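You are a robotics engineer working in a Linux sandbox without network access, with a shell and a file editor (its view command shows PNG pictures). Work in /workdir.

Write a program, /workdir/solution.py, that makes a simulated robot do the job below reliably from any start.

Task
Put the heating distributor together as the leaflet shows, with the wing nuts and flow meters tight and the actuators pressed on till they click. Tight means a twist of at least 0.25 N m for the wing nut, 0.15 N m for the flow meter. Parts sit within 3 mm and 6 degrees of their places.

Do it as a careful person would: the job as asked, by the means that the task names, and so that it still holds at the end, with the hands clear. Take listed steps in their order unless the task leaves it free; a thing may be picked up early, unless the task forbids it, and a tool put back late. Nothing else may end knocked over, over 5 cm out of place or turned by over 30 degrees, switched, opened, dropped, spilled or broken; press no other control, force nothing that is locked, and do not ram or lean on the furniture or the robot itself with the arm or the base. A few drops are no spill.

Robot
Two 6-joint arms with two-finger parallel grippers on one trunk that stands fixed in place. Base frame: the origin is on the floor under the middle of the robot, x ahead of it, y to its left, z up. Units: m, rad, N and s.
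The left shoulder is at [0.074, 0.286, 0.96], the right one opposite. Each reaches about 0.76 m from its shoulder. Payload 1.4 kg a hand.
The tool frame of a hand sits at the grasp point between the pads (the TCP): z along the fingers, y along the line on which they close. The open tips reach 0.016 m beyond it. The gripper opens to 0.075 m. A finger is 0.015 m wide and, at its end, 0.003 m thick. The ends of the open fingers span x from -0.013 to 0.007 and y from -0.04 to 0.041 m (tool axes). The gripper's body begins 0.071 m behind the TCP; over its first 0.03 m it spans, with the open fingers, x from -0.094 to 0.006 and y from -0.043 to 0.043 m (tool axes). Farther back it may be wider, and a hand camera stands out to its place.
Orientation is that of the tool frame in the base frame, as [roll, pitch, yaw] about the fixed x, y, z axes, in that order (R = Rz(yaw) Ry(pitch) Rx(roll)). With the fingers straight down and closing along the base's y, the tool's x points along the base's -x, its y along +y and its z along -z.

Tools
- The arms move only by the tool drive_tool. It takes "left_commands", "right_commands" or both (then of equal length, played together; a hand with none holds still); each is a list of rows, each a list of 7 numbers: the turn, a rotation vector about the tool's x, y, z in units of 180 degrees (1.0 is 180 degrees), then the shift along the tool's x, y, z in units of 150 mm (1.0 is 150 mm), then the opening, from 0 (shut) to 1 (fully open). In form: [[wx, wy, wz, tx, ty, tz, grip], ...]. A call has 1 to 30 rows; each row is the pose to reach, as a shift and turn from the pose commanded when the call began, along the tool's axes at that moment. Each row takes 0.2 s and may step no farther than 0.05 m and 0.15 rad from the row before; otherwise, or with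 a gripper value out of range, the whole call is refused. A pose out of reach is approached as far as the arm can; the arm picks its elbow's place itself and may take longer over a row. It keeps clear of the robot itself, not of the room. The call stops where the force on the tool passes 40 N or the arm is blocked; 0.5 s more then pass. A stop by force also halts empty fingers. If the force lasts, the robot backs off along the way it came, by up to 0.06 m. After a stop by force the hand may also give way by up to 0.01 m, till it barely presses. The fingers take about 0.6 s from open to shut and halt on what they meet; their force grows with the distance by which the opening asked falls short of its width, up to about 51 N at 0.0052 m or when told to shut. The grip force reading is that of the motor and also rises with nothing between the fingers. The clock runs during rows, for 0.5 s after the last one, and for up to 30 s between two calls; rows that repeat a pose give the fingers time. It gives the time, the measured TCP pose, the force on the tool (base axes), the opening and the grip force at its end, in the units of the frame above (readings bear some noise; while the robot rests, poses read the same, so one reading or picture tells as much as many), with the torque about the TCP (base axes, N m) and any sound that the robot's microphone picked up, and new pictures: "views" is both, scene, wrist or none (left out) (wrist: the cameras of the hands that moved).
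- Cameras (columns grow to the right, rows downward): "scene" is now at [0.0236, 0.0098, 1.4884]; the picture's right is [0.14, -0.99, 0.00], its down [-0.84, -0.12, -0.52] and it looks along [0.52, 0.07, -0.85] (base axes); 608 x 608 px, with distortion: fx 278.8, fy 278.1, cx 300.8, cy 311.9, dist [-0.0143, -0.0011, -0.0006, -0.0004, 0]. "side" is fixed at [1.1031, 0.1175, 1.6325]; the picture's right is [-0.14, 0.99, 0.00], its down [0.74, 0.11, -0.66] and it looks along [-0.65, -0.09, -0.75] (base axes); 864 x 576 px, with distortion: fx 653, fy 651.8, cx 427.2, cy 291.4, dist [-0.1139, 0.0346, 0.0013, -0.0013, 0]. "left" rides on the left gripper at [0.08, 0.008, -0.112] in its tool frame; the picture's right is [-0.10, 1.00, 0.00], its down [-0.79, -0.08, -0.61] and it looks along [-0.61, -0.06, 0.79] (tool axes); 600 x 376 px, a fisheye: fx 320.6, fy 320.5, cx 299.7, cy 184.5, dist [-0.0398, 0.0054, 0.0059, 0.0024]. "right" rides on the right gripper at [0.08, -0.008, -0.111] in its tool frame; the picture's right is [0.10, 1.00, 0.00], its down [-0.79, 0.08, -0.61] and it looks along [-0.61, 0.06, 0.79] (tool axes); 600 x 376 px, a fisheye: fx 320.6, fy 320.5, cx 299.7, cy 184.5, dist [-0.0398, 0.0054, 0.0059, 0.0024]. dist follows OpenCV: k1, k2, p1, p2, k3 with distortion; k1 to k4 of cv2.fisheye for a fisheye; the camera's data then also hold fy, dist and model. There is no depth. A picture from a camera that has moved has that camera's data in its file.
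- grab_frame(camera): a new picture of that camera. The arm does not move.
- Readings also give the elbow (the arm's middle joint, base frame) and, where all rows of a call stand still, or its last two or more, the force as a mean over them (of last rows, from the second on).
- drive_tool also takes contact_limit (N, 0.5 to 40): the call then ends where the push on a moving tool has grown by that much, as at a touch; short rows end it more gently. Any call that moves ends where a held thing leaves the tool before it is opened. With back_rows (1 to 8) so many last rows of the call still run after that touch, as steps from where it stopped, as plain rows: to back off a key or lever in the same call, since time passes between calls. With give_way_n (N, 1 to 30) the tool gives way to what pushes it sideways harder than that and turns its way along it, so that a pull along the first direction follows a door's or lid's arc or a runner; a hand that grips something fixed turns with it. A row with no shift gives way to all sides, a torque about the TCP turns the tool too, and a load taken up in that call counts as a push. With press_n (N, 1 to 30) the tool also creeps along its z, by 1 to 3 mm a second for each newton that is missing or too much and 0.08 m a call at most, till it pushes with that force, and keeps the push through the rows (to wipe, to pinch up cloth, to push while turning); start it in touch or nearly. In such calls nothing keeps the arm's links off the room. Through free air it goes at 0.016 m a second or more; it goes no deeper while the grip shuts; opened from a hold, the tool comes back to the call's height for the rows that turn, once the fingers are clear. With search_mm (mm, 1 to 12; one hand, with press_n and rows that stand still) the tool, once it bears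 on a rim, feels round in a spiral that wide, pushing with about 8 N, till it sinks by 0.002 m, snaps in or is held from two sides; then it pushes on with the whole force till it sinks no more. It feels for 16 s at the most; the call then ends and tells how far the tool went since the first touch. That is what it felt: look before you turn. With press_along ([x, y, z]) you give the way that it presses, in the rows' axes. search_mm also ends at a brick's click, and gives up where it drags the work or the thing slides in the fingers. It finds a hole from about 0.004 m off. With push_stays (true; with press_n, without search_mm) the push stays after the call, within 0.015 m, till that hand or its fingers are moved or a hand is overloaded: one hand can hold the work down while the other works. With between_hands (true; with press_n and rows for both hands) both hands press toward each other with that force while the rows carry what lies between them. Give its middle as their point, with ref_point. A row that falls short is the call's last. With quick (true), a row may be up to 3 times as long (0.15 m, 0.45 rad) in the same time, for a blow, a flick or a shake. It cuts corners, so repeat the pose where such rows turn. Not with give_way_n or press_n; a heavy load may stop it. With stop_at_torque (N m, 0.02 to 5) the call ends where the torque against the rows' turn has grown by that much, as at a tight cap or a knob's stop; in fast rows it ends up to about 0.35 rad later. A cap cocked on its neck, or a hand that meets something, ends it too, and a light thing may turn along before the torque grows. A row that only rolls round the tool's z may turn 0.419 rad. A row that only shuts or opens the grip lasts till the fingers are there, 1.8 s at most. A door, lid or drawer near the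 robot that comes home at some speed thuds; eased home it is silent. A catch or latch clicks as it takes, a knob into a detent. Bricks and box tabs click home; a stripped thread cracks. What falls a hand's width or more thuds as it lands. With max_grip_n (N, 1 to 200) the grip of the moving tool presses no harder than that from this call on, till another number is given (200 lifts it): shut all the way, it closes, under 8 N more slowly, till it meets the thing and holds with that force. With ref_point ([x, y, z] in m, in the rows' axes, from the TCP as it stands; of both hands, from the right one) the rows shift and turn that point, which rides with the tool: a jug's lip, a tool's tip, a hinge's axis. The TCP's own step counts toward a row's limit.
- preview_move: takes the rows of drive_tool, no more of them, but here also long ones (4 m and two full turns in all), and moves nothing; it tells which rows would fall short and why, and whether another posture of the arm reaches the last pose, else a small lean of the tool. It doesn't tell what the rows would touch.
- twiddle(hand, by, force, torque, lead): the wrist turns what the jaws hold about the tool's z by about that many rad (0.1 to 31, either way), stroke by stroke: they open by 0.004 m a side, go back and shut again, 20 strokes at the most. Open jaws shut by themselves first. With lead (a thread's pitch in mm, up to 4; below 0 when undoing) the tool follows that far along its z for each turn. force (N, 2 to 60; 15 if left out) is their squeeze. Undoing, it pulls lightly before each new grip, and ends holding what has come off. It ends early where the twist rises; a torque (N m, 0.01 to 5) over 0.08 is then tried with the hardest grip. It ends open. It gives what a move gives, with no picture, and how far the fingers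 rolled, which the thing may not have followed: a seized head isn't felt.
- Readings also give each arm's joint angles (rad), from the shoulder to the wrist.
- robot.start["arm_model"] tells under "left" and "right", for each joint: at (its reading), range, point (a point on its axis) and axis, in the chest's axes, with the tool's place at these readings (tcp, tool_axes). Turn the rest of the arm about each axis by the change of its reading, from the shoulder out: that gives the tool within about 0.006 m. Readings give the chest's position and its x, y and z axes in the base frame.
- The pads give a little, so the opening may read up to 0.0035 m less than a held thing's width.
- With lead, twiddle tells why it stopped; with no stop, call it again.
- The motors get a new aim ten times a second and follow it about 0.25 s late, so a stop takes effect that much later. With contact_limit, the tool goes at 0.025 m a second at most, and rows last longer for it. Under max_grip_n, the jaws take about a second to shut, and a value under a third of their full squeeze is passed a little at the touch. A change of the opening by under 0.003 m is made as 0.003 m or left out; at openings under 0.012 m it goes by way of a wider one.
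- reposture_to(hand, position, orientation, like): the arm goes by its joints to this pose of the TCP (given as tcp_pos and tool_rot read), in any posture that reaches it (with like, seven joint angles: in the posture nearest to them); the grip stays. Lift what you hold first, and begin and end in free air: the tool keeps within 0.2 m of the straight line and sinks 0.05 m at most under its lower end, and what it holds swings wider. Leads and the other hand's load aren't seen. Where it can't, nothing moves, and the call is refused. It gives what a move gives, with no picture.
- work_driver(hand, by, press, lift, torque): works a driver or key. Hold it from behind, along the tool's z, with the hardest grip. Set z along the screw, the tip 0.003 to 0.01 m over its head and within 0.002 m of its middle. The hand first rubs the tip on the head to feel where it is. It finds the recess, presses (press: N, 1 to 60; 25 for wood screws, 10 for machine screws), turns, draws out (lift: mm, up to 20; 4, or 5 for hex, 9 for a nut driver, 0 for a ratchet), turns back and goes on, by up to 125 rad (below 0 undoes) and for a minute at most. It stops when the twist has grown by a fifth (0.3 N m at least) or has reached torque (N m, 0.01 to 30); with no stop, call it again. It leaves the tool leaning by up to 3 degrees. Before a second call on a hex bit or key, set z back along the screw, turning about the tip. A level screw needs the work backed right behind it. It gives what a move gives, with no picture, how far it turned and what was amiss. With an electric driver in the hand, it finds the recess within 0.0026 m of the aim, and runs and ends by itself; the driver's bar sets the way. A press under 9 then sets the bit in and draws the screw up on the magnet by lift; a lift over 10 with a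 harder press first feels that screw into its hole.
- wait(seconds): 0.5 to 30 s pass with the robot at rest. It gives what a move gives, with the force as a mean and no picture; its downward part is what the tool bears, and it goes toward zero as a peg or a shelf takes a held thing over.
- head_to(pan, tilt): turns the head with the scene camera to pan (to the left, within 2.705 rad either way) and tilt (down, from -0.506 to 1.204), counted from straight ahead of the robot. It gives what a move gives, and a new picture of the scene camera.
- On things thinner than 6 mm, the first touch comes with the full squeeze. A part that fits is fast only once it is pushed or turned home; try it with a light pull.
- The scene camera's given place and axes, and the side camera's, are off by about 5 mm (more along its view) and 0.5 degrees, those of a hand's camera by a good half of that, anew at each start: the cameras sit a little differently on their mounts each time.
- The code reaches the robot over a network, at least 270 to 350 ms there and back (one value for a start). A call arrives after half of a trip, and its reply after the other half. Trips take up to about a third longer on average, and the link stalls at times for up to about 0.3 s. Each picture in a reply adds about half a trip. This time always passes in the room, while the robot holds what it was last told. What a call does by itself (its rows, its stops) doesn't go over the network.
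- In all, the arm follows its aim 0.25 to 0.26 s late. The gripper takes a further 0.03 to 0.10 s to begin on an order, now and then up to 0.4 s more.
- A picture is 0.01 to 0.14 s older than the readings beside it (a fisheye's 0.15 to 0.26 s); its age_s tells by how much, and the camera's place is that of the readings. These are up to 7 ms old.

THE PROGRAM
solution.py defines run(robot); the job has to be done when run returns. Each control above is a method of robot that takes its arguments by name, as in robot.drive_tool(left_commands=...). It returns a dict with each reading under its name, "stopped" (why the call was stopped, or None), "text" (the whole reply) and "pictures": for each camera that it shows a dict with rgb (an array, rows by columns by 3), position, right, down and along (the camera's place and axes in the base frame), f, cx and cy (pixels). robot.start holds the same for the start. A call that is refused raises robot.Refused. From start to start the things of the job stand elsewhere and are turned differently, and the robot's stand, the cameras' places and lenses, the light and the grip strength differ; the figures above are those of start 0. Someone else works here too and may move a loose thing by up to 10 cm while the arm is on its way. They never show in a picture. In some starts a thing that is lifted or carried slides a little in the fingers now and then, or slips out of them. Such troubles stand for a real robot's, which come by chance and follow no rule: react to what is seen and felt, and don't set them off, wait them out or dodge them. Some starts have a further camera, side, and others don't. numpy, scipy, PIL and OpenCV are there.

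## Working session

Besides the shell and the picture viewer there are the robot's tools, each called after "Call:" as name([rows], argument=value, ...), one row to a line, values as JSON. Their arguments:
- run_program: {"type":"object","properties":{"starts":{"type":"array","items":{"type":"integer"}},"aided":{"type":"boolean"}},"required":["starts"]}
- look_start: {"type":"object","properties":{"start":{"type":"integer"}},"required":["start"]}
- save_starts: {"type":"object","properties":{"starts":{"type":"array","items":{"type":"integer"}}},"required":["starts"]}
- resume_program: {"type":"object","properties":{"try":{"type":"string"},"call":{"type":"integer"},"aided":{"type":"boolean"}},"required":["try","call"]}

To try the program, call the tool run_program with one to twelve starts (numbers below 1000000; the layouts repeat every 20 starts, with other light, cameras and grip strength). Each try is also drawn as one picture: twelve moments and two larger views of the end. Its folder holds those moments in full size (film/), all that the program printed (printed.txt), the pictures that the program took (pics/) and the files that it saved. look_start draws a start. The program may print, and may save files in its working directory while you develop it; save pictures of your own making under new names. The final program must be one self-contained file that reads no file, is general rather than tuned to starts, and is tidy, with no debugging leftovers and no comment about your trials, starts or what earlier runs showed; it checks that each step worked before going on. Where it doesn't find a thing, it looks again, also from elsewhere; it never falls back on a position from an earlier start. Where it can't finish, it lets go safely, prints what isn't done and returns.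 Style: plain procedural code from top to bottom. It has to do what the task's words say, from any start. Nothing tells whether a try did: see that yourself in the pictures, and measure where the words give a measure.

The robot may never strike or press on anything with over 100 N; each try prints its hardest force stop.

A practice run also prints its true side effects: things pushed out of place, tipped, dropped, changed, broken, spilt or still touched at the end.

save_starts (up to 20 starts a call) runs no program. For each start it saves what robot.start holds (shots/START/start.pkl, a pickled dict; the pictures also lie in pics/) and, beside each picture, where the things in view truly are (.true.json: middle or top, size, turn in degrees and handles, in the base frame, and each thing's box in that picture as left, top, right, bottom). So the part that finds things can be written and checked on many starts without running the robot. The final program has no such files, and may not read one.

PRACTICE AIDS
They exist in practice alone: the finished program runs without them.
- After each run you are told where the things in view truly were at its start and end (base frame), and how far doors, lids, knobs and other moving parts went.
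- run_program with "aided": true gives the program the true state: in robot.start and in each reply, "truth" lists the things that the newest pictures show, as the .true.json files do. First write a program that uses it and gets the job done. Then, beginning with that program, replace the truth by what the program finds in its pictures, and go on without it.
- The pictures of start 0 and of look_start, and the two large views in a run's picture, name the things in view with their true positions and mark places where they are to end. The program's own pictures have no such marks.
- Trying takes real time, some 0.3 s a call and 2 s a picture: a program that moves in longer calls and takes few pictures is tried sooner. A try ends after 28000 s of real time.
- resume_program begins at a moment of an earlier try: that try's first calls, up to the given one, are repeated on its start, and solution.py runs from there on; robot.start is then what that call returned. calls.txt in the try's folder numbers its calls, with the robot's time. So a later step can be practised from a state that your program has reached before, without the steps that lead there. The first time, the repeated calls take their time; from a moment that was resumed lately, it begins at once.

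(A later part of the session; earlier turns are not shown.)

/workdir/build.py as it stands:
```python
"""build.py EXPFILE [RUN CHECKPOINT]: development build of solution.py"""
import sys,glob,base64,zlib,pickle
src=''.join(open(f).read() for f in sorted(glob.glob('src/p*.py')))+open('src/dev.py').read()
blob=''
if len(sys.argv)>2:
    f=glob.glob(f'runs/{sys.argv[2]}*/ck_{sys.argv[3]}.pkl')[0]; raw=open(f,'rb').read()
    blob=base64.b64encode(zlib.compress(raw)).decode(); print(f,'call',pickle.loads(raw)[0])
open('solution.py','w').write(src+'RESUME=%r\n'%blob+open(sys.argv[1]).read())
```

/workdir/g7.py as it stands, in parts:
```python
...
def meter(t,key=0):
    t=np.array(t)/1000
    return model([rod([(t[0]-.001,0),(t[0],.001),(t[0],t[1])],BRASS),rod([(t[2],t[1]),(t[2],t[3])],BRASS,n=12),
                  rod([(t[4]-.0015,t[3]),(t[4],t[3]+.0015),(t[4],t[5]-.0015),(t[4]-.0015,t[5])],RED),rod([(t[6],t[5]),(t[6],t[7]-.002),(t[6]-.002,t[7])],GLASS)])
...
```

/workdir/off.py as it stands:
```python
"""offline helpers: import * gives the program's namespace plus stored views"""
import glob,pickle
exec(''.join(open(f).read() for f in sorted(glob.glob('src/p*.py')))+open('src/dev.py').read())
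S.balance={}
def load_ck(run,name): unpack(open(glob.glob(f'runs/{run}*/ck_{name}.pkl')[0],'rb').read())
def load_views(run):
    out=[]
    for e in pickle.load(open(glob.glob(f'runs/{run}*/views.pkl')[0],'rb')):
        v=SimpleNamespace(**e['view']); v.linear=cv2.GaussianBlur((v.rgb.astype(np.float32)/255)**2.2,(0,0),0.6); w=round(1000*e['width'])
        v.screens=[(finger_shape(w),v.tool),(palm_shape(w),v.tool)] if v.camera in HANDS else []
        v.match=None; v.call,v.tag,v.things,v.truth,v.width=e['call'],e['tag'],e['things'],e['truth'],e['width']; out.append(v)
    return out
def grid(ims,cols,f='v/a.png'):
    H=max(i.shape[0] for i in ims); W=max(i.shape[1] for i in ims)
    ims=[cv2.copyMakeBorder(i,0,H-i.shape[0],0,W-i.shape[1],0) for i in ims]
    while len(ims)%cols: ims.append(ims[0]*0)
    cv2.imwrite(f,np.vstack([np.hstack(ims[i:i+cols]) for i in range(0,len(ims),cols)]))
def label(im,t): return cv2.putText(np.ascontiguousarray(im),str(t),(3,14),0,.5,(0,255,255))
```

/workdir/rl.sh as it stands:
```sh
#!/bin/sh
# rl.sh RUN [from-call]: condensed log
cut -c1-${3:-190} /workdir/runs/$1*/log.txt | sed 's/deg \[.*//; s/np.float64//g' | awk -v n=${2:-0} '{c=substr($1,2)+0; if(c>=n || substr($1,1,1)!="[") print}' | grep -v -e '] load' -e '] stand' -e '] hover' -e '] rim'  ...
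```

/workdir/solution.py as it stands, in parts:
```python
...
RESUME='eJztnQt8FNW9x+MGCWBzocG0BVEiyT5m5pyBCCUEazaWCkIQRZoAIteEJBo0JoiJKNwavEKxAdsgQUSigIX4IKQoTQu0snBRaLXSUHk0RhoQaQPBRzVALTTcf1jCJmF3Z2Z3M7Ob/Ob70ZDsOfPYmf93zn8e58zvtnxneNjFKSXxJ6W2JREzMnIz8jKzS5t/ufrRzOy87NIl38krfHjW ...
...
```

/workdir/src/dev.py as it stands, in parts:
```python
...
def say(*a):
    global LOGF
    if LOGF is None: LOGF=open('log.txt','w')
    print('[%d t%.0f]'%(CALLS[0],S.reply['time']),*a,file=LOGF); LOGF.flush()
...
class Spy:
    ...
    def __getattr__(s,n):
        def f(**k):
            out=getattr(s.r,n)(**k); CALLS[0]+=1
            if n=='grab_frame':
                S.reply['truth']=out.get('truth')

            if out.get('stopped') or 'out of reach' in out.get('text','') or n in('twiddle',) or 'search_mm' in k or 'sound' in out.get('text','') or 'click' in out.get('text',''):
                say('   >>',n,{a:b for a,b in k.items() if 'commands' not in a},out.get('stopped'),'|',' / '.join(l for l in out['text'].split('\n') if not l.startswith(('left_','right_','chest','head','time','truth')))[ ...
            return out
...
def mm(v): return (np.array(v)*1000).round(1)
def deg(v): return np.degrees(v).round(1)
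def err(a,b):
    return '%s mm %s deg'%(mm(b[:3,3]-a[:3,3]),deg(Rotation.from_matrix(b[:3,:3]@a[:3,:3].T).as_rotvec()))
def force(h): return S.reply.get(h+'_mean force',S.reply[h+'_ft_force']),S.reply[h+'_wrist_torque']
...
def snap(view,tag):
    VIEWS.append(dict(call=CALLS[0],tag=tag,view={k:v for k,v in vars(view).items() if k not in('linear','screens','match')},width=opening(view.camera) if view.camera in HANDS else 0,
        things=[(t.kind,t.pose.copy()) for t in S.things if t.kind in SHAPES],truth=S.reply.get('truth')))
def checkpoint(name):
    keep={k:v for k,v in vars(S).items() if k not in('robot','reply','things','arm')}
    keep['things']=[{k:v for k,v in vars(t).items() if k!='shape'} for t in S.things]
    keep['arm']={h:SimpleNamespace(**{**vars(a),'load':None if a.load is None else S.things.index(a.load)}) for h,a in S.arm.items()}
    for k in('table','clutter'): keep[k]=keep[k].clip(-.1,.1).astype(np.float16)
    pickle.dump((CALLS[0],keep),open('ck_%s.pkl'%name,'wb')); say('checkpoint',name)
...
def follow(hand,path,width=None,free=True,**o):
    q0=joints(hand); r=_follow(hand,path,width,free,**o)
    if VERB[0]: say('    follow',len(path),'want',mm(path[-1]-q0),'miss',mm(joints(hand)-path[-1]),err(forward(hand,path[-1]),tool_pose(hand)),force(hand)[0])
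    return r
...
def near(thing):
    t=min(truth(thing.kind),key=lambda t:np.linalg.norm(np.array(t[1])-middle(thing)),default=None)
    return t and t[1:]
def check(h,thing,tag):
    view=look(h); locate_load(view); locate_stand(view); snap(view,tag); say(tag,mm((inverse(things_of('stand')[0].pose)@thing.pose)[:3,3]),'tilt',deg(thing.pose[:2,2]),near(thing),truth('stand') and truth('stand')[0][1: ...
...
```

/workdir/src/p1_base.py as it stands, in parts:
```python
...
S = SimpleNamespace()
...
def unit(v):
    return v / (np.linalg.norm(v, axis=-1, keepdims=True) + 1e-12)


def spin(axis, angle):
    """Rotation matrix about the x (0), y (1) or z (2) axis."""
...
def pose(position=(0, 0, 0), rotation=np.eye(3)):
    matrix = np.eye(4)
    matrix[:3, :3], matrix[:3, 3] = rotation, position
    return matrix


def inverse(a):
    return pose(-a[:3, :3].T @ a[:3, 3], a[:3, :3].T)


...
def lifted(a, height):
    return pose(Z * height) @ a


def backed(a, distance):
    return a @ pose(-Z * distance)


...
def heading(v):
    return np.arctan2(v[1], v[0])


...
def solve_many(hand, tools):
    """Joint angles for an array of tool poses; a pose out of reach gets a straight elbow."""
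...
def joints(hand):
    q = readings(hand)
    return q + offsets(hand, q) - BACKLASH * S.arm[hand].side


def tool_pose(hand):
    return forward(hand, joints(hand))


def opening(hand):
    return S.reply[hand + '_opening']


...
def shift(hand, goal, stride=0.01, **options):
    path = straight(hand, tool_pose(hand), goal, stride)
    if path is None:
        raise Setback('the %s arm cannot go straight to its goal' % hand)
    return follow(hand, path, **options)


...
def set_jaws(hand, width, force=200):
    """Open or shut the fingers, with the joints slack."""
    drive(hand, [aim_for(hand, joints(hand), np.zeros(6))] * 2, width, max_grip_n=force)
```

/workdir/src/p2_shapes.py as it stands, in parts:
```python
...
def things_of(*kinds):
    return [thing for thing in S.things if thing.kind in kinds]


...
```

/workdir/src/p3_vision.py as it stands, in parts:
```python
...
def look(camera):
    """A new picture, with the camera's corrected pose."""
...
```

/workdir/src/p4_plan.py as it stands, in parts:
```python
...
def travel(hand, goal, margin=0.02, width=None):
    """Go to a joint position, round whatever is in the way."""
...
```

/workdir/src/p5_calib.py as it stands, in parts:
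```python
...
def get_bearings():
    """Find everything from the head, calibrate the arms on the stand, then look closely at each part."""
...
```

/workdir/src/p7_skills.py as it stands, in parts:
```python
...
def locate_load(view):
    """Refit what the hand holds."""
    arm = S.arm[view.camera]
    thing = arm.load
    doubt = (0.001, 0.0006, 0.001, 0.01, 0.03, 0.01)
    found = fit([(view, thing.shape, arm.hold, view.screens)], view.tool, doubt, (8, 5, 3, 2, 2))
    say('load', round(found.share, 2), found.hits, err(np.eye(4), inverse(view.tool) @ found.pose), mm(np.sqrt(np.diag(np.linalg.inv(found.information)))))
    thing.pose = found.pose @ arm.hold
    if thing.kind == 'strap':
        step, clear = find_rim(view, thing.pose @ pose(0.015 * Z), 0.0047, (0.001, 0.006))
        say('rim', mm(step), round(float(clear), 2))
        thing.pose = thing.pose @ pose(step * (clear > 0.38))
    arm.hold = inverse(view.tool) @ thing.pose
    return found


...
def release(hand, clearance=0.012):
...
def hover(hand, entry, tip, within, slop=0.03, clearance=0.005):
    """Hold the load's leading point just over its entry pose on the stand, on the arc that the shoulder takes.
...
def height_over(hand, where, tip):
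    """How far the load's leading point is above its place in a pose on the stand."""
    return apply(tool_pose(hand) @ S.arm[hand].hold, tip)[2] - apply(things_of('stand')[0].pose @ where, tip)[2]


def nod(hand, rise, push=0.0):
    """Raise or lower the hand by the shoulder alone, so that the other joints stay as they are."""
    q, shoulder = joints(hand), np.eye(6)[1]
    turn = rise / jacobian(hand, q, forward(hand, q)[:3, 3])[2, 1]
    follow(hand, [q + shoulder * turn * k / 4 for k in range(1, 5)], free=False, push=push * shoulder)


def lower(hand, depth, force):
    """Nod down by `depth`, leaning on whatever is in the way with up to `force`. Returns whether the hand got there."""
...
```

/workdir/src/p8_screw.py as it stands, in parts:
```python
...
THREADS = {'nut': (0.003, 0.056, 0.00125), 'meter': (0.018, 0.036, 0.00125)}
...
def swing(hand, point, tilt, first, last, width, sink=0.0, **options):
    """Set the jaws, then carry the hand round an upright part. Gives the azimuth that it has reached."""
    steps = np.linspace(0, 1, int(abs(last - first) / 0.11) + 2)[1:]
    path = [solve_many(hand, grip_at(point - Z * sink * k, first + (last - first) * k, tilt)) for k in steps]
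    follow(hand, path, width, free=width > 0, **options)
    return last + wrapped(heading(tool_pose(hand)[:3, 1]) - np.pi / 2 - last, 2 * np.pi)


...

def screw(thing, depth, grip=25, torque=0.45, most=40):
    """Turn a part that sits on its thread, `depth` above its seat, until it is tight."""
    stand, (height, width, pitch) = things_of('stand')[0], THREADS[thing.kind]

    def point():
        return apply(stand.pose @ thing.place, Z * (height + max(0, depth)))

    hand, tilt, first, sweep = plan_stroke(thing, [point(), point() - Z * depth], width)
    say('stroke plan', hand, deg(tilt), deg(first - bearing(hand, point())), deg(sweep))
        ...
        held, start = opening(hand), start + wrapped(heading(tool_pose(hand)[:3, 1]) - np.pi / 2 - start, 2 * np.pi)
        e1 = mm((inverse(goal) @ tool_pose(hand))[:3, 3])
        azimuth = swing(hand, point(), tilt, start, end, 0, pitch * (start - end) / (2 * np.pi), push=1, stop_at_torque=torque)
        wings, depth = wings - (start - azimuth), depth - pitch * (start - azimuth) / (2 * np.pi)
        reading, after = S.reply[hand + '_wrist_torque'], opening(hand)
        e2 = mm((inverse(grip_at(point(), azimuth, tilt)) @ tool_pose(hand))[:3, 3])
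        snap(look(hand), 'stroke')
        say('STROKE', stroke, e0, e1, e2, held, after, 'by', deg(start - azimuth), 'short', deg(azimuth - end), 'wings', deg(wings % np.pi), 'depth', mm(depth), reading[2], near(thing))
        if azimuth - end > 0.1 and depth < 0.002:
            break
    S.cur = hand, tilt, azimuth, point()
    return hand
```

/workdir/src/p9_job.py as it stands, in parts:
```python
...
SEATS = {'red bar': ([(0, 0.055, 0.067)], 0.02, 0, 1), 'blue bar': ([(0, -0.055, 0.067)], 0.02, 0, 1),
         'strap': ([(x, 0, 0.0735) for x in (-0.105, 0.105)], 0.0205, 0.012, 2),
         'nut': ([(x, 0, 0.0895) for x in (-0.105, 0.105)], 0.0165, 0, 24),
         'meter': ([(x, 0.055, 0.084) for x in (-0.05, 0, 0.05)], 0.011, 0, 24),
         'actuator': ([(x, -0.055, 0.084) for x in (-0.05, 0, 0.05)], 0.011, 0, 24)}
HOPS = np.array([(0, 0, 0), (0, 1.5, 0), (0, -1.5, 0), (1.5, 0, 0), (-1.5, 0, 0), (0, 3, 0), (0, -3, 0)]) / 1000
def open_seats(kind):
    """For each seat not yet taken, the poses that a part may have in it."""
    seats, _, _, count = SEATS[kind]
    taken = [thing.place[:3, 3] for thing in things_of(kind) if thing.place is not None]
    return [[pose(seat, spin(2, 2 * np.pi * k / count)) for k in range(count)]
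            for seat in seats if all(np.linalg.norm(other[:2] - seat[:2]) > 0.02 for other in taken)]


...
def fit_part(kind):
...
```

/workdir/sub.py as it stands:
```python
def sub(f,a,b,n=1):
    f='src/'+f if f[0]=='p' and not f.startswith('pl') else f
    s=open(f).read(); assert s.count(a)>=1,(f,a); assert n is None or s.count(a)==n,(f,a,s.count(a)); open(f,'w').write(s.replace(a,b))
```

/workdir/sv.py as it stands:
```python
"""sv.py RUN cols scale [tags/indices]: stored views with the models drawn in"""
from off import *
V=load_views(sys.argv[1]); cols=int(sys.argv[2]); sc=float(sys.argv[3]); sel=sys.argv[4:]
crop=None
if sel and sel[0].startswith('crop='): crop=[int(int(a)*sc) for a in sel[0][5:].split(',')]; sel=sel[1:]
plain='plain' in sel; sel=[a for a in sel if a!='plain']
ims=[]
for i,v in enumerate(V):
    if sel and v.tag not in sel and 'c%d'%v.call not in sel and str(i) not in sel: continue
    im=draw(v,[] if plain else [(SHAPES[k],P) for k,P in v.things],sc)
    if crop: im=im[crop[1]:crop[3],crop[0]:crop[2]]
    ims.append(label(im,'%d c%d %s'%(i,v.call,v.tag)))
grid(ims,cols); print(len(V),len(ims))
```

View /workdir/v/a.png

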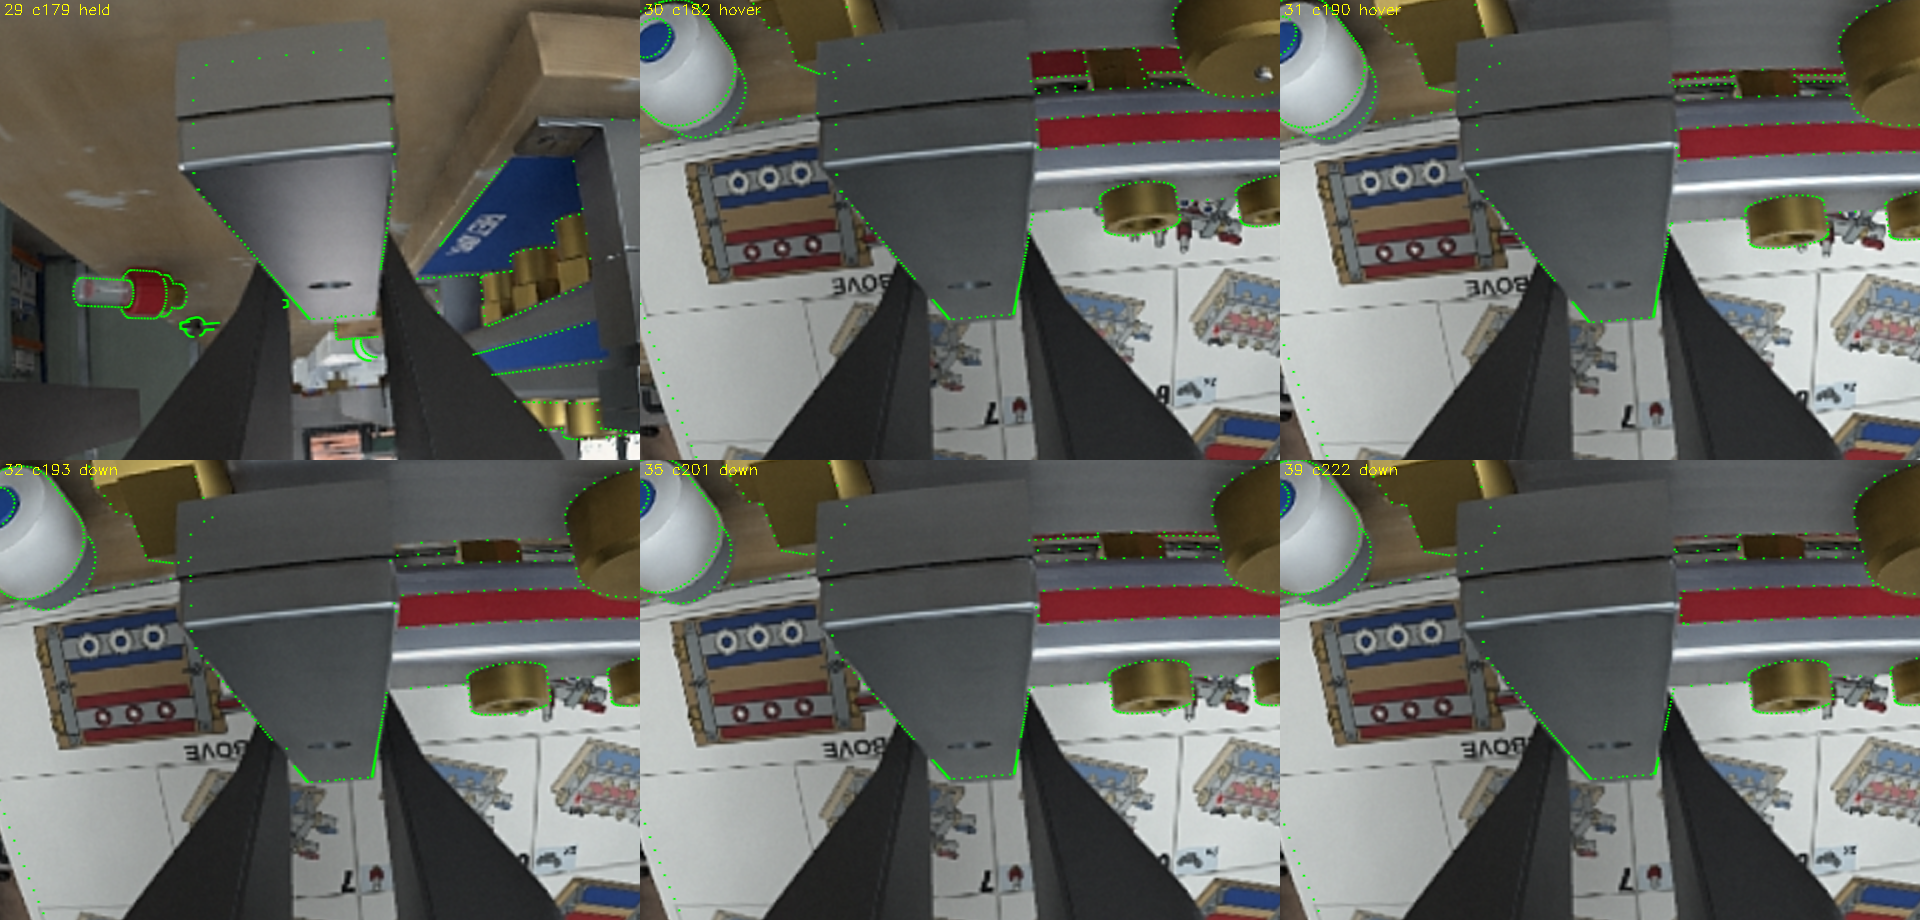

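```bash
cd /workdir && python3 - <<'E'
from sub import sub
sub('p7_skills.py',"    if thing.kind == 'strap':\n","    if thing.kind == 'strap' and unit(view.pose[:3, 3] - thing.pose[:3, 3]) @ thing.pose[:3, 2] > 0.6:\n")
sub('p8_screw.py',"        if azimuth - end > 0.1 and depth < 0.002:\n","        if azimuth - end > 0.1 and depth < 0.002 or depth < stop:\n")
sub('p8_screw.py',"most=40)","most=40, stop=-1)")
s=open('src/dev.py').read()
s=s.replace("or 'sound' in out.get('text','') or 'click' in out.get('text','')","or any(w in out.get('text','') for w in('sound','click','crack','thud','heard','microphone'))")
s=s.replace("not l.startswith(('left_','right_','chest','head','time','truth'))","not l.startswith(('left','right','chest','head','time','truth','stopped'))")
open('src/dev.py','w').write(s)
E
cat > exp.py <<'E'
def experiment(h,seat):
    th=S.arm[h].load; st=things_of('stand')[0]; entry=lifted(seat,SEATS[th.kind][1]); tip=np.zeros(3)
    travel(h, solve_many(h, lifted(st.pose @ entry, 0.018) @ inverse(S.arm[h].hold)))
    for hop in HOPS:
        say('LAND',mm(hover(h,pose(hop)@entry,tip,.0004)))
        ok=lower(h,height_over(h,entry,tip)+.005,0 if th.kind=='nut' else 2); check(h,th,'down')
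        if ok: break
        nod(h, 0.005 - height_over(h, entry, tip))
    if th.kind=='actuator':
        set_jaws(h,0,200)
        for F in (3,6,10,14,18,22,26,30):
            follow(h,[joints(h)]*4,free=False,push=F); look(h); say('PRESS',F,mm(height_over(h,entry,tip)),force(h),near(th),list(S.reply.keys())[-6:] if F==3 else '')
        follow(h,[joints(h)]*3,free=False)
        T=tool_pose(h); follow(h,[joints(h)]*3,free=False,push=-3); look(h); say('pull',err(T,tool_pose(h)),near(th)); release(h); th.place=seat
        snap(look(h),'rel'); return
    release(h)
    v=look(h); say('released',near(th)); snap(v,'rel')
    th.place=pose(seat[:3,3],spin(2,np.radians(near(th)[1])-heading(st.pose[:3,0]))); th.pose=st.pose@th.place
    if th.kind=='nut':
        h=screw(th,.008,stop=.0009)
        _,tilt,az,p=S.cur
        swing(h,p,tilt,az,az+np.pi,.056); az+=np.pi; set_jaws(h,0,200); az=swing(h,p,tilt,az,az-np.pi,0)
        swing(h,p,tilt,az,az+np.pi,.056); az+=np.pi; set_jaws(h,0,200)
        for k in range(1,22):
            a=swing(h,p,tilt,az-.14*(k-1),az-.14*k,0); look(h); say('MORE',k,deg(az-a),force(h)[1],opening(h),near(th))
            if force(h)[1][2]>2 or opening(h)<.005: break
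        follow(h,[joints(h)]*2,free=False)
    else:
        h=screw(th,.005,most=16)
    set_jaws(h,THREADS[th.kind][1]); shift(h,backed(tool_pose(h),.04))
def main():
    if not RESUME: get_bearings(); checkpoint('cal')
    for kind in ('red bar','blue bar','strap'):
        while open_seats(kind): fit_part(kind)
    for kind in ('nut','meter','actuator'):
        try: fit_part(kind)
        except Setback as e: say('FAIL',e)
E
python3 build.py exp.py 031 cal
```

```text
runs/031_start13/ck_cal.pkl call 57
```

Call:
resume_program(try="031_start13", call=57, aided=true)

```text
start 13: the program ran to its end; ended at 1761 s after 734 calls; force stops 0; side effects: none; picture: runs/040_start13/film.png
truly, at the start (base frame, m): distributor stand middle [0.513, 0.208, 0.793], turned -86.0 degrees; red flow bar middle [0.561, 0.444, 0.788], turned -10.0 degrees; blue return bar middle [0.575, 0.531, 0.788], turned -10.0 degrees; clamp strap middle [0.361, 0.302, 0.747], turned 8.0 degrees; clamp strap middle [0.371, 0.128, 0.747], turned -6.0 degrees; wing nut middle [0.346, -0.008, 0.748], turned 133.0 degrees; wing nut middle [0.288, -0.12, 0.748], turned 139.0 degrees; flow meter middle [0.602, -0.189, 0.753], turned -52.0 degrees; valve actuator middle [0.471, -0.303, 0.76], turned 84.0 degrees; flow meter middle [0.277, 0.101, 0.753], turned 142.0 degrees; valve actuator middle [0.569, 0.002, 0.76], turned 1.0 degrees; flow meter middle [0.572, -0.261, 0.753], turned 148.0 degrees; valve actuator middle [0.466, 0.021, 0.76], turned -3.0 degrees; thumb screw middle [0.35, -0.395, 0.762], turned -90.0 degrees; thumb screw middle [0.35, -0.437, 0.762], turned -90.0 degrees; thumb screw middle [0.35, -0.479, 0.762], turned -90.0 degrees
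truly, at the end (base frame, m): distributor stand middle [0.513, 0.208, 0.793], turned -86.0 degrees; red flow bar middle [0.567, 0.229, 0.804], turned -86.0 degrees; blue return bar middle [0.457, 0.222, 0.804], turned -86.0 degrees; clamp strap middle [0.505, 0.313, 0.822], turned -87.0 degrees; clamp strap middle [0.521, 0.104, 0.822], turned 94.0 degrees; wing nut middle [0.346, -0.008, 0.748], turned 133.0 degrees; wing nut middle [0.506, 0.313, 0.841], turned -132.0 degrees; flow meter middle [0.602, -0.189, 0.753], turned -52.0 degrees; valve actuator middle [0.471, -0.303, 0.76], turned 84.0 degrees; flow meter middle [0.565, 0.262, 0.862], turned -127.0 degrees; valve actuator middle [0.461, 0.155, 0.852], turned -131.0 degrees; flow meter middle [0.571, 0.162, 0.857], turned -112.0 degrees; valve actuator middle [0.466, 0.021, 0.76], turned -3.0 degrees; meter holder middle [0.445, -0.13, 0.751], turned -90.0 degrees; distributor leaflet middle [0.749, 0.121, 0.873], turned -86.0 degrees; thumb screw middle [0.35, -0.521, 0.762], turned -90.0 degrees
```

```bash
cd /workdir && ./rl.sh 040 120 200 | grep -v -e '] track' -e ' lower ' -e 'at grasp' | sed 's/(\[0.513, 0.208, 0.793\], -86.0)//' | head -120
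```

```text
[133 t317] closed 0.0216 51.5 ([-2.1, -0.2, -0.1], [-0.02, 0.0, -0.01])
[134 t317]    >> drive_tool {} stopped in row 6 (left hand): the held thing left the tool; the commanded pose is now the measured one | 
[135 t320] SETBACK the strap slipped from the fingers
[138 t329] locate strap 0.76 0.87 118 [-0.8 -3.  -0.3] mm [ 0.1  0.2 -0.4] deg
[138 t329] plan strap left 1 0.0 0.022 5.1 cam False [0.5073 0.3144 0.8136] 4.1
[144 t347] closed 0.0216 52.0 ([0.0, -0.2, 0.6], [0.13, 0.03, -0.01])
[166 t382] down [-104.5    0.1   86.7] tilt [1.3 0.2] ([0.505, 0.312, 0.836], -86.0, 1) 
[172 t392] placed ([0.505, 0.312, 0.822], -86.0, 0)
[172 t392] plan strap left 1 0.0 0.022 25.1 cam False [0.5212 0.1046 0.8141] 4.3
[181 t412] closed 0.0216 51.6 ([-1.0, 0.6, -0.2], [-0.04, -0.02, 0.0])
[203 t449] down [104.6  -0.4  82.6] tilt [ 0.9 -0.3] ([0.519, 0.104, 0.831], 94.0, 2) 
[209 t459] placed ([0.521, 0.104, 0.822], 94.0, 0)
[209 t459] plan nut left 1 0.0 0.041 45.1 cam True [0.5052 0.3134 0.8459] 4.0
[230 t499] closed 0.0408 30.6 ([-1.2, 1.4, -0.2], [0.02, 0.02, -0.02])
[250 t539] down [-103.8   -0.1  106.6] tilt [-0.   1.2] ([0.506, 0.314, 0.855], 23.0, 2) 
[261 t554] down [-103.1   -0.6  102. ] tilt [0.4 1.9] ([0.505, 0.313, 0.85], 23.0, 2) 
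[265 t560] released ([0.506, 0.313, 0.848], 24.0, 0)
[265 t560] stroke plan left 0.0 95.0 189.1
[273 t583] STROKE 0 [ -1.5  -4.2 -41.8] [ 1.5 -0.3  1.6] [1.  0.4 1.5] 0.0159 0.0159 by 108.9 short 1.2 wings 95.1 depth 7.6 0.09 ([0.506, 0.313, 0.848], -85.0, 0)
[279 t604] STROKE 1 [-0.3 -0.8  0.7] [-0.6 -0.2  1.3] [-1.4  0.6  0.6] 0.0159 0.0159 by 180.5 short 0.6 wings 94.6 depth 7.0 0.11 ([0.506, 0.313, 0.847], 95.0, 0)
[285 t624] STROKE 2 [-1.3 -0.3  0.3] [-0.5 -0.1  0.8] [-1.3  0.3  0.6] 0.0159 0.0159 by 179.9 short 0.8 wings 94.6 depth 6.4 0.11 ([0.506, 0.313, 0.847], -84.0, 0)
[291 t644] STROKE 3 [-0.9 -0.5 -0.8] [ 0.  -0.1 -0.2] [-0.7  0.3 -0.3] 0.0159 0.0159 by 180.4 short 0.8 wings 94.2 depth 5.7 0.09 ([0.506, 0.313, 0.846], 97.0, 0)
[297 t665] STROKE 4 [ 0.1 -0.3 -0.7] [ 1.1 -0.2 -0.1] [-0.   0.3 -0.3] 0.0159 0.0159 by 179.7 short 0.9 wings 94.6 depth 5.1 0.12 ([0.506, 0.313, 0.846], -82.0, 0)
[303 t685] STROKE 5 [-0.1  1.4 -0.1] [0.2 0.1 0.3] [-0.4  0.4 -0.2] 0.0159 0.0159 by 180.3 short 0.7 wings 94.3 depth 4.5 0.09 ([0.506, 0.313, 0.845], 99.0, 0)
[309 t706] STROKE 6 [-0.1 -0.3  0.1] [ 0.8 -0.3  0.5] [0.2 0.5 0.2] 0.0159 0.0159 by 180.2 short 0.6 wings 94.1 depth 3.9 0.11 ([0.506, 0.313, 0.844], -79.0, 0)
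[315 t726] STROKE 7 [-0.1  0.4 -0.5] [ 0.3 -0.4  0.3] [-0.1  0.4 -0.1] 0.0159 0.0159 by 180.0 short 0.8 wings 94.1 depth 3.2 0.09 ([0.506, 0.313, 0.844], 104.0, 0)
[321 t747] STROKE 8 [ 0.  -0.1 -0.5] [0.4 0.  0.8] [-0.9  0.5  0.4] 0.0159 0.0153 by 179.8 short 0.9 wings 94.3 depth 2.6 0.04 ([0.506, 0.313, 0.843], -68.0, 0)
[327 t768] STROKE 9 [ 0.5 -0.4  0.3] [ 0.7 -0.2  0.5] [0.1 0.2 0.4] 0.0153 0.0153 by 180.4 short 0.6 wings 93.9 depth 2.0 0.1 ([0.506, 0.313, 0.843], 113.0, 0)
[333 t791] STROKE 10 [0.8 0.7 0.5] [ 1.9 -0.3  0.8] [0.6 0.5 0.4] 0.0153 0.0153 by 179.3 short 1.2 wings 94.6 depth 1.4 0.05 ([0.506, 0.313, 0.842], -66.0, 0)
[339 t811] STROKE 11 [ 0.2 -1.  -0.2] [ 0.1 -0.4  0.1] [-0.6  0.5 -0.4] 0.0153 0.0153 by 181.3 short 0.1 wings 93.3 depth 0.7 0.1 ([0.506, 0.313, 0.841], 113.0, 0)
[349 t843] MORE 1 3.5 [0.11, -0.58, 0.91] 0.0153 ([0.506, 0.313, 0.841], -66.0, 0)
[351 t845] MORE 2 10.2 [0.33, -0.35, 1.01] 0.0153 ([0.506, 0.313, 0.841], -72.0, 0)
[353 t848] MORE 3 17.7 [0.33, -0.54, 1.13] 0.0153 ([0.506, 0.313, 0.841], -79.0, 0)
[355 t850] MORE 4 26.7 [0.0, -0.45, 0.81] 0.0153 ([0.506, 0.313, 0.841], -89.0, 0)
[357 t853] MORE 5 35.3 [0.14, 0.14, 0.77] 0.0153 ([0.506, 0.313, 0.841], -97.0, 0)
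[359 t855] MORE 6 42.9 [-0.16, -0.63, 0.89] 0.0153 ([0.506, 0.313, 0.841], -104.0, 0)
[361 t858] MORE 7 48.1 [-0.16, -0.63, 1.36] 0.0159 ([0.506, 0.313, 0.841], -106.0, 0)
[363 t860] MORE 8 55.7 [-0.3, -0.56, 1.34] 0.0174 ([0.506, 0.313, 0.841], -108.0, 0)
[365 t863] MORE 9 61.6 [-0.35, -0.46, 1.7] 0.0183 ([0.506, 0.313, 0.841], -111.0, 0)
[367 t866] MORE 10 68.4 [-0.35, -0.41, 1.84] 0.0183 ([0.506, 0.313, 0.841], -118.0, 0)
[369 t868] MORE 11 75.1 [-0.42, -0.18, 1.98] 0.0183 ([0.506, 0.313, 0.841], -124.0, 0)
[371 t871] MORE 12 82.0 [-0.46, -0.09, 2.15] 0.0183 ([0.506, 0.313, 0.841], -131.0, 0)
[374 t878] plan meter left 1 -0.5 0.026 40.1 cam True [0.5644 0.2627 0.8354] 6.2
[382 t897] closed 0.0288 36.1 ([0.4, -1.5, -4.6], [-0.02, -0.04, 0.06])
[402 t932] down [-49.9  55.6  96.8] tilt [ 0.  -0.6] ([0.566, 0.262, 0.866], -118.0, 17) 
[428 t970] down [-49.6  57.2  96.8] tilt [-0.1 -1.5] ([0.567, 0.261, 0.867], -118.0, 15) 
[446 t996] down [-51.1  54.1  96. ] tilt [-0.1 -1.8] ([0.564, 0.262, 0.866], -118.0, 14) 
[465 t1024] down [-50.3  55.7  96. ] tilt [-0.2 -1.8] ([0.566, 0.262, 0.866], -118.0, 13) 
[476 t1040] down [-51.3  55.5  95.8] tilt [ 0.1 -0.8] ([0.565, 0.263, 0.866], -118.0, 13) 
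[491 t1062] down [-49.2  58.3  96.3] tilt [-0.5 -1.3] ([0.568, 0.261, 0.867], -118.0, 13) 
[509 t1088] down [-53.1  52.8  94.7] tilt [ 0.4 -1.2] ([0.563, 0.265, 0.865], -118.0, 12) 
[514 t1096] released ([0.564, 0.262, 0.862], -126.0, 0)
[514 t1096] stroke plan left 16.0 90.0 180.0
[516 t1111] SETBACK the left arm cannot go straight to its goal
[516 t1111] plan meter right 2 0.0 0.026 20.0 cam False [ 0.311  -0.3177  0.7531] 8.4
[523 t1134] closed 0.0249 36.2 ([1.1, 1.0, -0.7], [-0.02, 0.0, -0.02])
[531 t1152] plan meter left 1 0.0 0.026 40.2 cam True [0.5734 0.1642 0.8354] 4.4
[541 t1184] closed 0.0246 36.3 ([-0.7, 3.7, 0.1], [-0.08, -0.04, -0.04])
[552 t1205] down [50.2 54.5 93.5] tilt [ 0.2 -0.6] ([0.571, 0.162, 0.862], -96.0, 0) 
[582 t1249] down [49.8 56.  96.8] tilt [-0.9 -2.3] ([0.572, 0.162, 0.865], -97.0, 2) 
[601 t1277] down [51.  54.7 94. ] tilt [-0.1 -0.1] ([0.571, 0.162, 0.862], -97.0, 0) 
[610 t1290] down [50.6 55.3 94.5] tilt [-0.7 -1.1] ([0.571, 0.162, 0.862], -97.0, 0) 
[630 t1319] down [50.8 55.2 93.9] tilt [-0.2 -0.4] ([0.571, 0.162, 0.862], -97.0, 0) 
[649 t1348] down [49.5 60.4 98.7] tilt [-0.7 -0.9] ([0.576, 0.163, 0.867], -97.0, 0) 
[658 t1361] down [50.7 55.2 94. ] tilt [-0.1 -0.3] ([0.571, 0.162, 0.862], -97.0, 0) 
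[663 t1370] released ([0.571, 0.162, 0.862], -97.0, 0)
[663 t1370] stroke plan left 40.0 75.0 150.0
[671 t1396] STROKE 0 [ -1.8   0.9 -38.5] [0.3 1.8 0.7] [ 2.4 -0.8 -0.6] 0.0252 0.0252 by 149.4 short 0.5 wings 113.6 depth 4.5 0.08 ([0.571, 0.162, 0.862], 114.0, 0)
[676 t1414] STROKE 1 [-3.9 -1.7 -1. ] [ 0.6  1.5 -2.7] [ 3.9 -0.9 -3. ] 0.0249 0.0249 by 149.2 short 1.0 wings 144.5 depth 4.0 0.11 ([0.571, 0.162, 0.861], -35.0, 0)
[680 t1431] STROKE 2 [-1.3 -1.  -0.4] [-1.   1.4  0.3] [ 2.7 -0.8 -0.4] 0.0249 0.0252 by 149.4 short 0.7 wings 175.0 depth 3.4 0.1 ([0.571, 0.162, 0.86], 176.0, 0)
[684 t1448] STROKE 3 [-0.  -0.4  0.1] [-1.   1.2 -0.3] [ 2.7 -1.  -1.2] 0.0249 0.0252 by 149.6 short 0.5 wings 25.4 depth 2.9 0.07 ([0.572, 0.162, 0.86], 27.0, 0)
[688 t1464] STROKE 4 [-0.5 -0.2  0.1] [-1.5  1.1 -0.1] [ 2.6 -0.7 -1. ] 0.0249 0.0249 by 149.5 short 1.0 wings 55.9 depth 2.4 0.08 ([0.572, 0.162, 0.859], -122.0, 0)
[692 t1482] STROKE 5 [0.2 0.9 0.1] [-0.7  1.7  0.2] [ 3.5 -0.7 -0.8] 0.0249 0.0252 by 149.6 short 0.8 wings 86.3 depth 1.9 0.1 ([0.572, 0.162, 0.858], 90.0, 0)
[696 t1498] STROKE 6 [0.1 0.1 0.2] [-0.8  1.7  0.4] [ 3.1 -1.  -0.8] 0.0249 0.0249 by 149.4 short 1.1 wings 116.9 depth 1.4 0.09 ([0.572, 0.162, 0.857], -58.0, 0)
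[700 t1514] STROKE 7 [ 0.5 -0.2 -1. ] [-0.7  0.9 -1.7] [-5.2 -0.9  3.8] 0.0249 0.0249 by 148.8 short 1.6 wings 148.1 depth 0.9 0.42 ([0.571, 0.162, 0.857], -112.0, 0)
[704 t1531] STROKE 8 [ 1.6  0.5 -0.5] [-0.4  1.4 -0.6] [-7.6 -1.3  6.6] 0.0249 0.0237 by 150.3 short -0.1 wings 177.8 depth 0.3 0.27 ([0.571, 0.162, 0.857], -112.0, 0)
[708 t1553] STROKE 9 [-0.5  1.1  0.4] [-1.8  1.3  0.1] [-9.3 -0.5  8.1] 0.0249 0.0228 by 150.9 short -0.4 wings 26.8 depth -0.2 0.16 ([0.571, 0.162, 0.857], -112.0, 0)
[712 t1571] STROKE 10 [-1.6 -1.  -0.2] [-2.7  1.3  0. ] [-4.2 -1.5  3.7] 0.0249 0.0249 by 148.8 short 1.7 wings 58.0 depth -0.7 0.47 ([0.571, 0.162, 0.857], -112.0, 0)
[716 t1587] STROKE 11 [-0.1 -1.3  0. ] [-1.2  1.5 -0.1] [-5.3 -1.4  5.2] 0.0249 0.0249 by 149.4 short 1.0 wings 88.6 depth -1.2 0.26 ([0.571, 0.162, 0.857], -112.0, 0)
[720 t1606] STROKE 12 [-0.7 -0.7 -0.2] [-1.5  1.5 -0.2] [-0.6 -1.6  1.1] 0.0249 0.0252 by 148.8 short 1.8 wings 119.8 depth -1.7 0.49 ([0.571, 0.162, 0.857], -112.0, 0)
[724 t1622] STROKE 13 [0.2 0.5 0.1] [-0.8  1.7 -0.6] [-1.8 -1.3  2.6] 0.0249 0.0252 by 148.5 short 1.9 wings 151.3 depth -2.3 0.47 ([0.571, 0.162, 0.857], -112.0, 0)
[728 t1640] STROKE 14 [-0.6 -0.6 -0.3] [-1.6  1.7  0.1] [-8.9 -1.7  7.9] 0.0249 0.0228 by 150.7 short -0.2 wings 0.5 depth -2.8 0.24 ([0.571, 0.162, 0.857], -112.0, 0)
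[732 t1659] STROKE 15 [0.2 0.6 0.2] [-0.6  1.5 -0.2] [-1.7 -1.3  3. ] 0.0249 0.0252 by 148.7 short 1.9 wings 31.8 depth -3.3 0.55 ([0.571, 0.162, 0.857], -112.0, 0)
[734 t1664] plan actuator left 1 0.0 0.04 50.1 cam True [0.4632 0.1534 0.8359] 4.1
[746 t1690] closed 0.039 36.2 ([-0.8, 0.7, -0.5], [0.01, -0.06, -0.07])
[767 t1725] down [ 47.9 -53.5  91.3] tilt [-0.2 -1.7] ([0.462, 0.156, 0.857], -132.0, 3) 
[770 t1730] PRESS 3 -3.4 ([-0.2, 0.9, 0.2], [0.11, -0.07, 0.01]) ([0.462, 0.156, 0.856], -132.0, 3) ["left joints allow a turn about the tool's z of", 'chest position', 'chest axes', 'head pan, tilt',
[772 t1732] PRESS 6 -8.1 ([-0.5, 1.8, 2.5], [0.08, -0.07, -0.02]) ([0.462, 0.156, 0.853], -132.0, 4) 
[774 t1735] PRESS 10 -11.0 ([0.0, 0.4, 5.6], [0.18, -0.14, 0.0]) ([0.462, 0.156, 0.852], -132.0, 4) 
[776 t1738] PRESS 14 -12.1 ([0.2, 1.4, 9.8], [0.27, -0.23, -0.02]) ([0.462, 0.157, 0.852], -132.0, 4) 
[778 t1740] PRESS 18 -13.3 ([-0.6, 2.7, 14.6], [0.31, -0.21, -0.02]) ([0.462, 0.157, 0.852], -132.0, 4) 
[780 t1743] PRESS 22 -14.5 ([0.3, -1.0, 19.0], [0.36, -0.26, 0.03]) ([0.462, 0.157, 0.852], -132.0, 4) 
[782 t1746] PRESS 26 -15.9 ([-1.1, 1.6, 22.9], [0.3, -0.3, 0.02]) ([0.462, 0.157, 0.852], -131.0, 4) 
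[784 t1750] PRESS 30 -17.8 ([-1.5, 1.9, 26.0], [0.35, -0.33, 0.03]) ([0.463, 0.157, 0.852], -131.0, 4) 
[787 t1755] pull [0.6 0.4 1.9] mm [ 0.3 -0.3  0.1] deg ([0.463, 0.157, 0.853], -132.0, 4)
```

```bash
cd /workdir
awk '{c=substr($1,2)+0; if((c>=523 && c<=553)||(c>=734&&c<=770)) print}' runs/040*/log.txt | grep -v -e '] stand' | sed 's/np.float64//g' | cut -c1-170; grep -c '>>' runs/040*/log.txt; grep 'PRESS 3 ' runs/040*/log.txt
```

```text
[523 t1134] closed 0.0249 36.2 ([1.1, 1.0, -0.7], [-0.02, 0.0, -0.02])
[525 t1136] load 0.77 79 [1.1 0.  0.3] mm [-0.   0.1  0. ] deg [ 0.4  0.2  0.6  9.6 11.5  6.6]
[531 t1152] track meter 0.84 0.86 102 [1.6 2.2 0.3] mm [0.1 0.  0.3] deg
[531 t1152] plan meter left 1 0.0 0.026 40.2 cam True [0.5734 0.1642 0.8354] 4.4
[536 t1175] track meter 0.86 0.78 84 [-2.4  0.4  1.8] mm [ 0.1 -0.  -0.1] deg
[538 t1178] track meter 0.80 0.77 82 [-1.6  0.3  1.5] mm [-0.1 -0.1  0.1] deg
[540 t1182] at grasp [-0.   0.2 -1.4] mm [-0.1  0.4 -0.2] deg
[541 t1184] closed 0.0246 36.3 ([-0.7, 3.7, 0.1], [-0.08, -0.04, -0.04])
[543 t1187] load 0.79 52 [-0.4  0.9  0.2] mm [0.2 0.1 0.3] deg [0.5 0.2 0.7 8.6 9.8 8.7]
[546 t1196] load 0.57 37 [-0.   0.7  0. ] mm [0.1 0.  0.2] deg [ 0.5  0.2  0.7  8.7 11.   8.8]
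[546 t1196] hover [ 2.6 -3.3 -7. ] mm [-0.5 -1.  -0.1] deg ([0.571, 0.165, 0.876], -96.0, 1)
[549 t1200] load 0.62 43 [-0.2 -0.3 -0.6] mm [-0.  -0.3 -0.1] deg [ 0.5  0.2  0.7  8.5 10.   8.7]
[549 t1200] hover [-0.   0.4 -1.4] mm [ 0.3 -0.2 -0. ] deg ([0.573, 0.162, 0.871], -96.0, 1)
[549 t1200] LAND [-0.3 -0.2  0. ]
[550 t1203]   lower 0.0 3.0 [-3.1, 2.8, 2.5]
[551 t1205]   lower 2.0 2.7 [-3.8, 1.4, 2.7]
[552 t1205] load 0.6 39 [0.2 0.4 0.1] mm [-0.1  0.5 -0.1] deg [0.5 0.2 0.7 8.6 9.4 8.7]
[552 t1205] down [50.2 54.5 93.5] tilt [ 0.2 -0.6] ([0.571, 0.162, 0.862], -96.0, 0) ([0.513, 0.208, 0.793], -86.0)
[734 t1664] plan actuator left 1 0.0 0.04 50.1 cam True [0.4632 0.1534 0.8359] 4.1
[737 t1674] track actuator 0.78 0.64 102 [ 1.8 -0.5 -0.2] mm [-0.   0.4 -1.7] deg
[740 t1679] track actuator 0.78 0.54 77 [2.2 0.  0.2] mm [-0.1  0.5 -2. ] deg
[745 t1688] at grasp [ 0.4  0.4 -0.7] mm [-0.4 -0.1  0.1] deg
[746 t1690] closed 0.039 36.2 ([-0.8, 0.7, -0.5], [0.01, -0.06, -0.07])
[748 t1692] load 0.68 78 [1.4 0.  0.1] mm [0.1 0.  0.1] deg [0.3 0.1 0.4 8.8 7.7 8.3]
[751 t1702] load 0.41 53 [ 1.8  1.8 -0.7] mm [-0.1  2.9  0.2] deg [ 0.3  0.2  0.6  9.7 16.3  9.5]
[751 t1702] hover [-0.8  1.9 -7.2] mm [-0.8  0.6  0.2] deg ([0.462, 0.15, 0.874], -132.0, 2)
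[761 t1717] load 0.54 67 [ 0.8 -0.1 -0.7] mm [-0.   0.9 -0. ] deg [ 0.3  0.1  0.5  9.6 16.2  9.4]
[761 t1717] hover [-0.1 -0.  -2.8] mm [-0.5  0.7 -0.3] deg ([0.461, 0.153, 0.869], -132.0, 3)
[763 t1719] load 0.55 62 [-0.2  0.2 -0.2] mm [-0.  -0.1  0. ] deg [ 0.3  0.1  0.6  9.7 16.8  9.4]
[763 t1719] hover [ 0.2  1.1 -0.2] mm [ 0.5 -0.3  0.1] deg ([0.461, 0.152, 0.866], -132.0, 4)
[764 t1721] LAND [-0.2 -0.3  0. ]
[765 t1723]   lower 0.0 3.5 [-2.2, 3.0, 1.6]
[766 t1725]   lower 2.0 -0.4 [-1.2, 0.9, 0.8]
[767 t1725] load 0.52 68 [ 0.3 -0.4  0. ] mm [-0.  -0.2 -0.1] deg [ 0.2  0.1  0.5  9.6 16.4  9.4]
[767 t1725] down [ 47.9 -53.5  91.3] tilt [-0.2 -1.7] ([0.462, 0.156, 0.857], -132.0, 3) ([0.513, 0.208, 0.793], -86.0)
[770 t1730] PRESS 3 -3.4 ([-0.2, 0.9, 0.2], [0.11, -0.07, 0.01]) ([0.462, 0.156, 0.856], -132.0, 3) ["left joints allow a turn about the tool's z of", 'chest position', '
1
[770 t1730] PRESS 3 -3.4 ([-0.2, 0.9, 0.2], [0.11, -0.07, 0.01]) ([0.462, 0.156, 0.856], -132.0, 3) ["left joints allow a turn about the tool's z of", 'chest position', 'chest axes', 'head pan, tilt', 'truth', 'pictures']
```

```bash
cd /workdir && python3 - <<'E'
from off import *
V=load_views('040')
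print([(i,v.call,v.tag) for i,v in enumerate(V) if v.tag not in('stroke','hover')][-26:])
E
python3 sv.py 040 3 1.5 crop=100,0,500,300 c535 c538 c543 c552 c663 c743 c748 c767 c792 c793 c791
```

```text
[(71, 428, 'down'), (75, 446, 'down'), (80, 465, 'down'), (83, 476, 'down'), (87, 491, 'down'), (91, 509, 'down'), (92, 514, 'rel'), (93, 519, 'locate'), (94, 521, 'locate'), (95, 525, 'held'), (96, 536, 'locate'), (97, 538, 'locate'), (98, 543, 'held'), (101, 552, 'down'), (106, 582, 'down'), (110, 601, 'down'), (113, 610, 'down'), (118, 630, 'down'), (122, 649, 'down'), (125, 658, 'down'), (126, 663, 'rel'), (143, 737, 'locate'), (144, 740, 'locate'), (145, 748, 'held'), (149, 767, 'down'), (150, 791, 'rel')]
151 7
```

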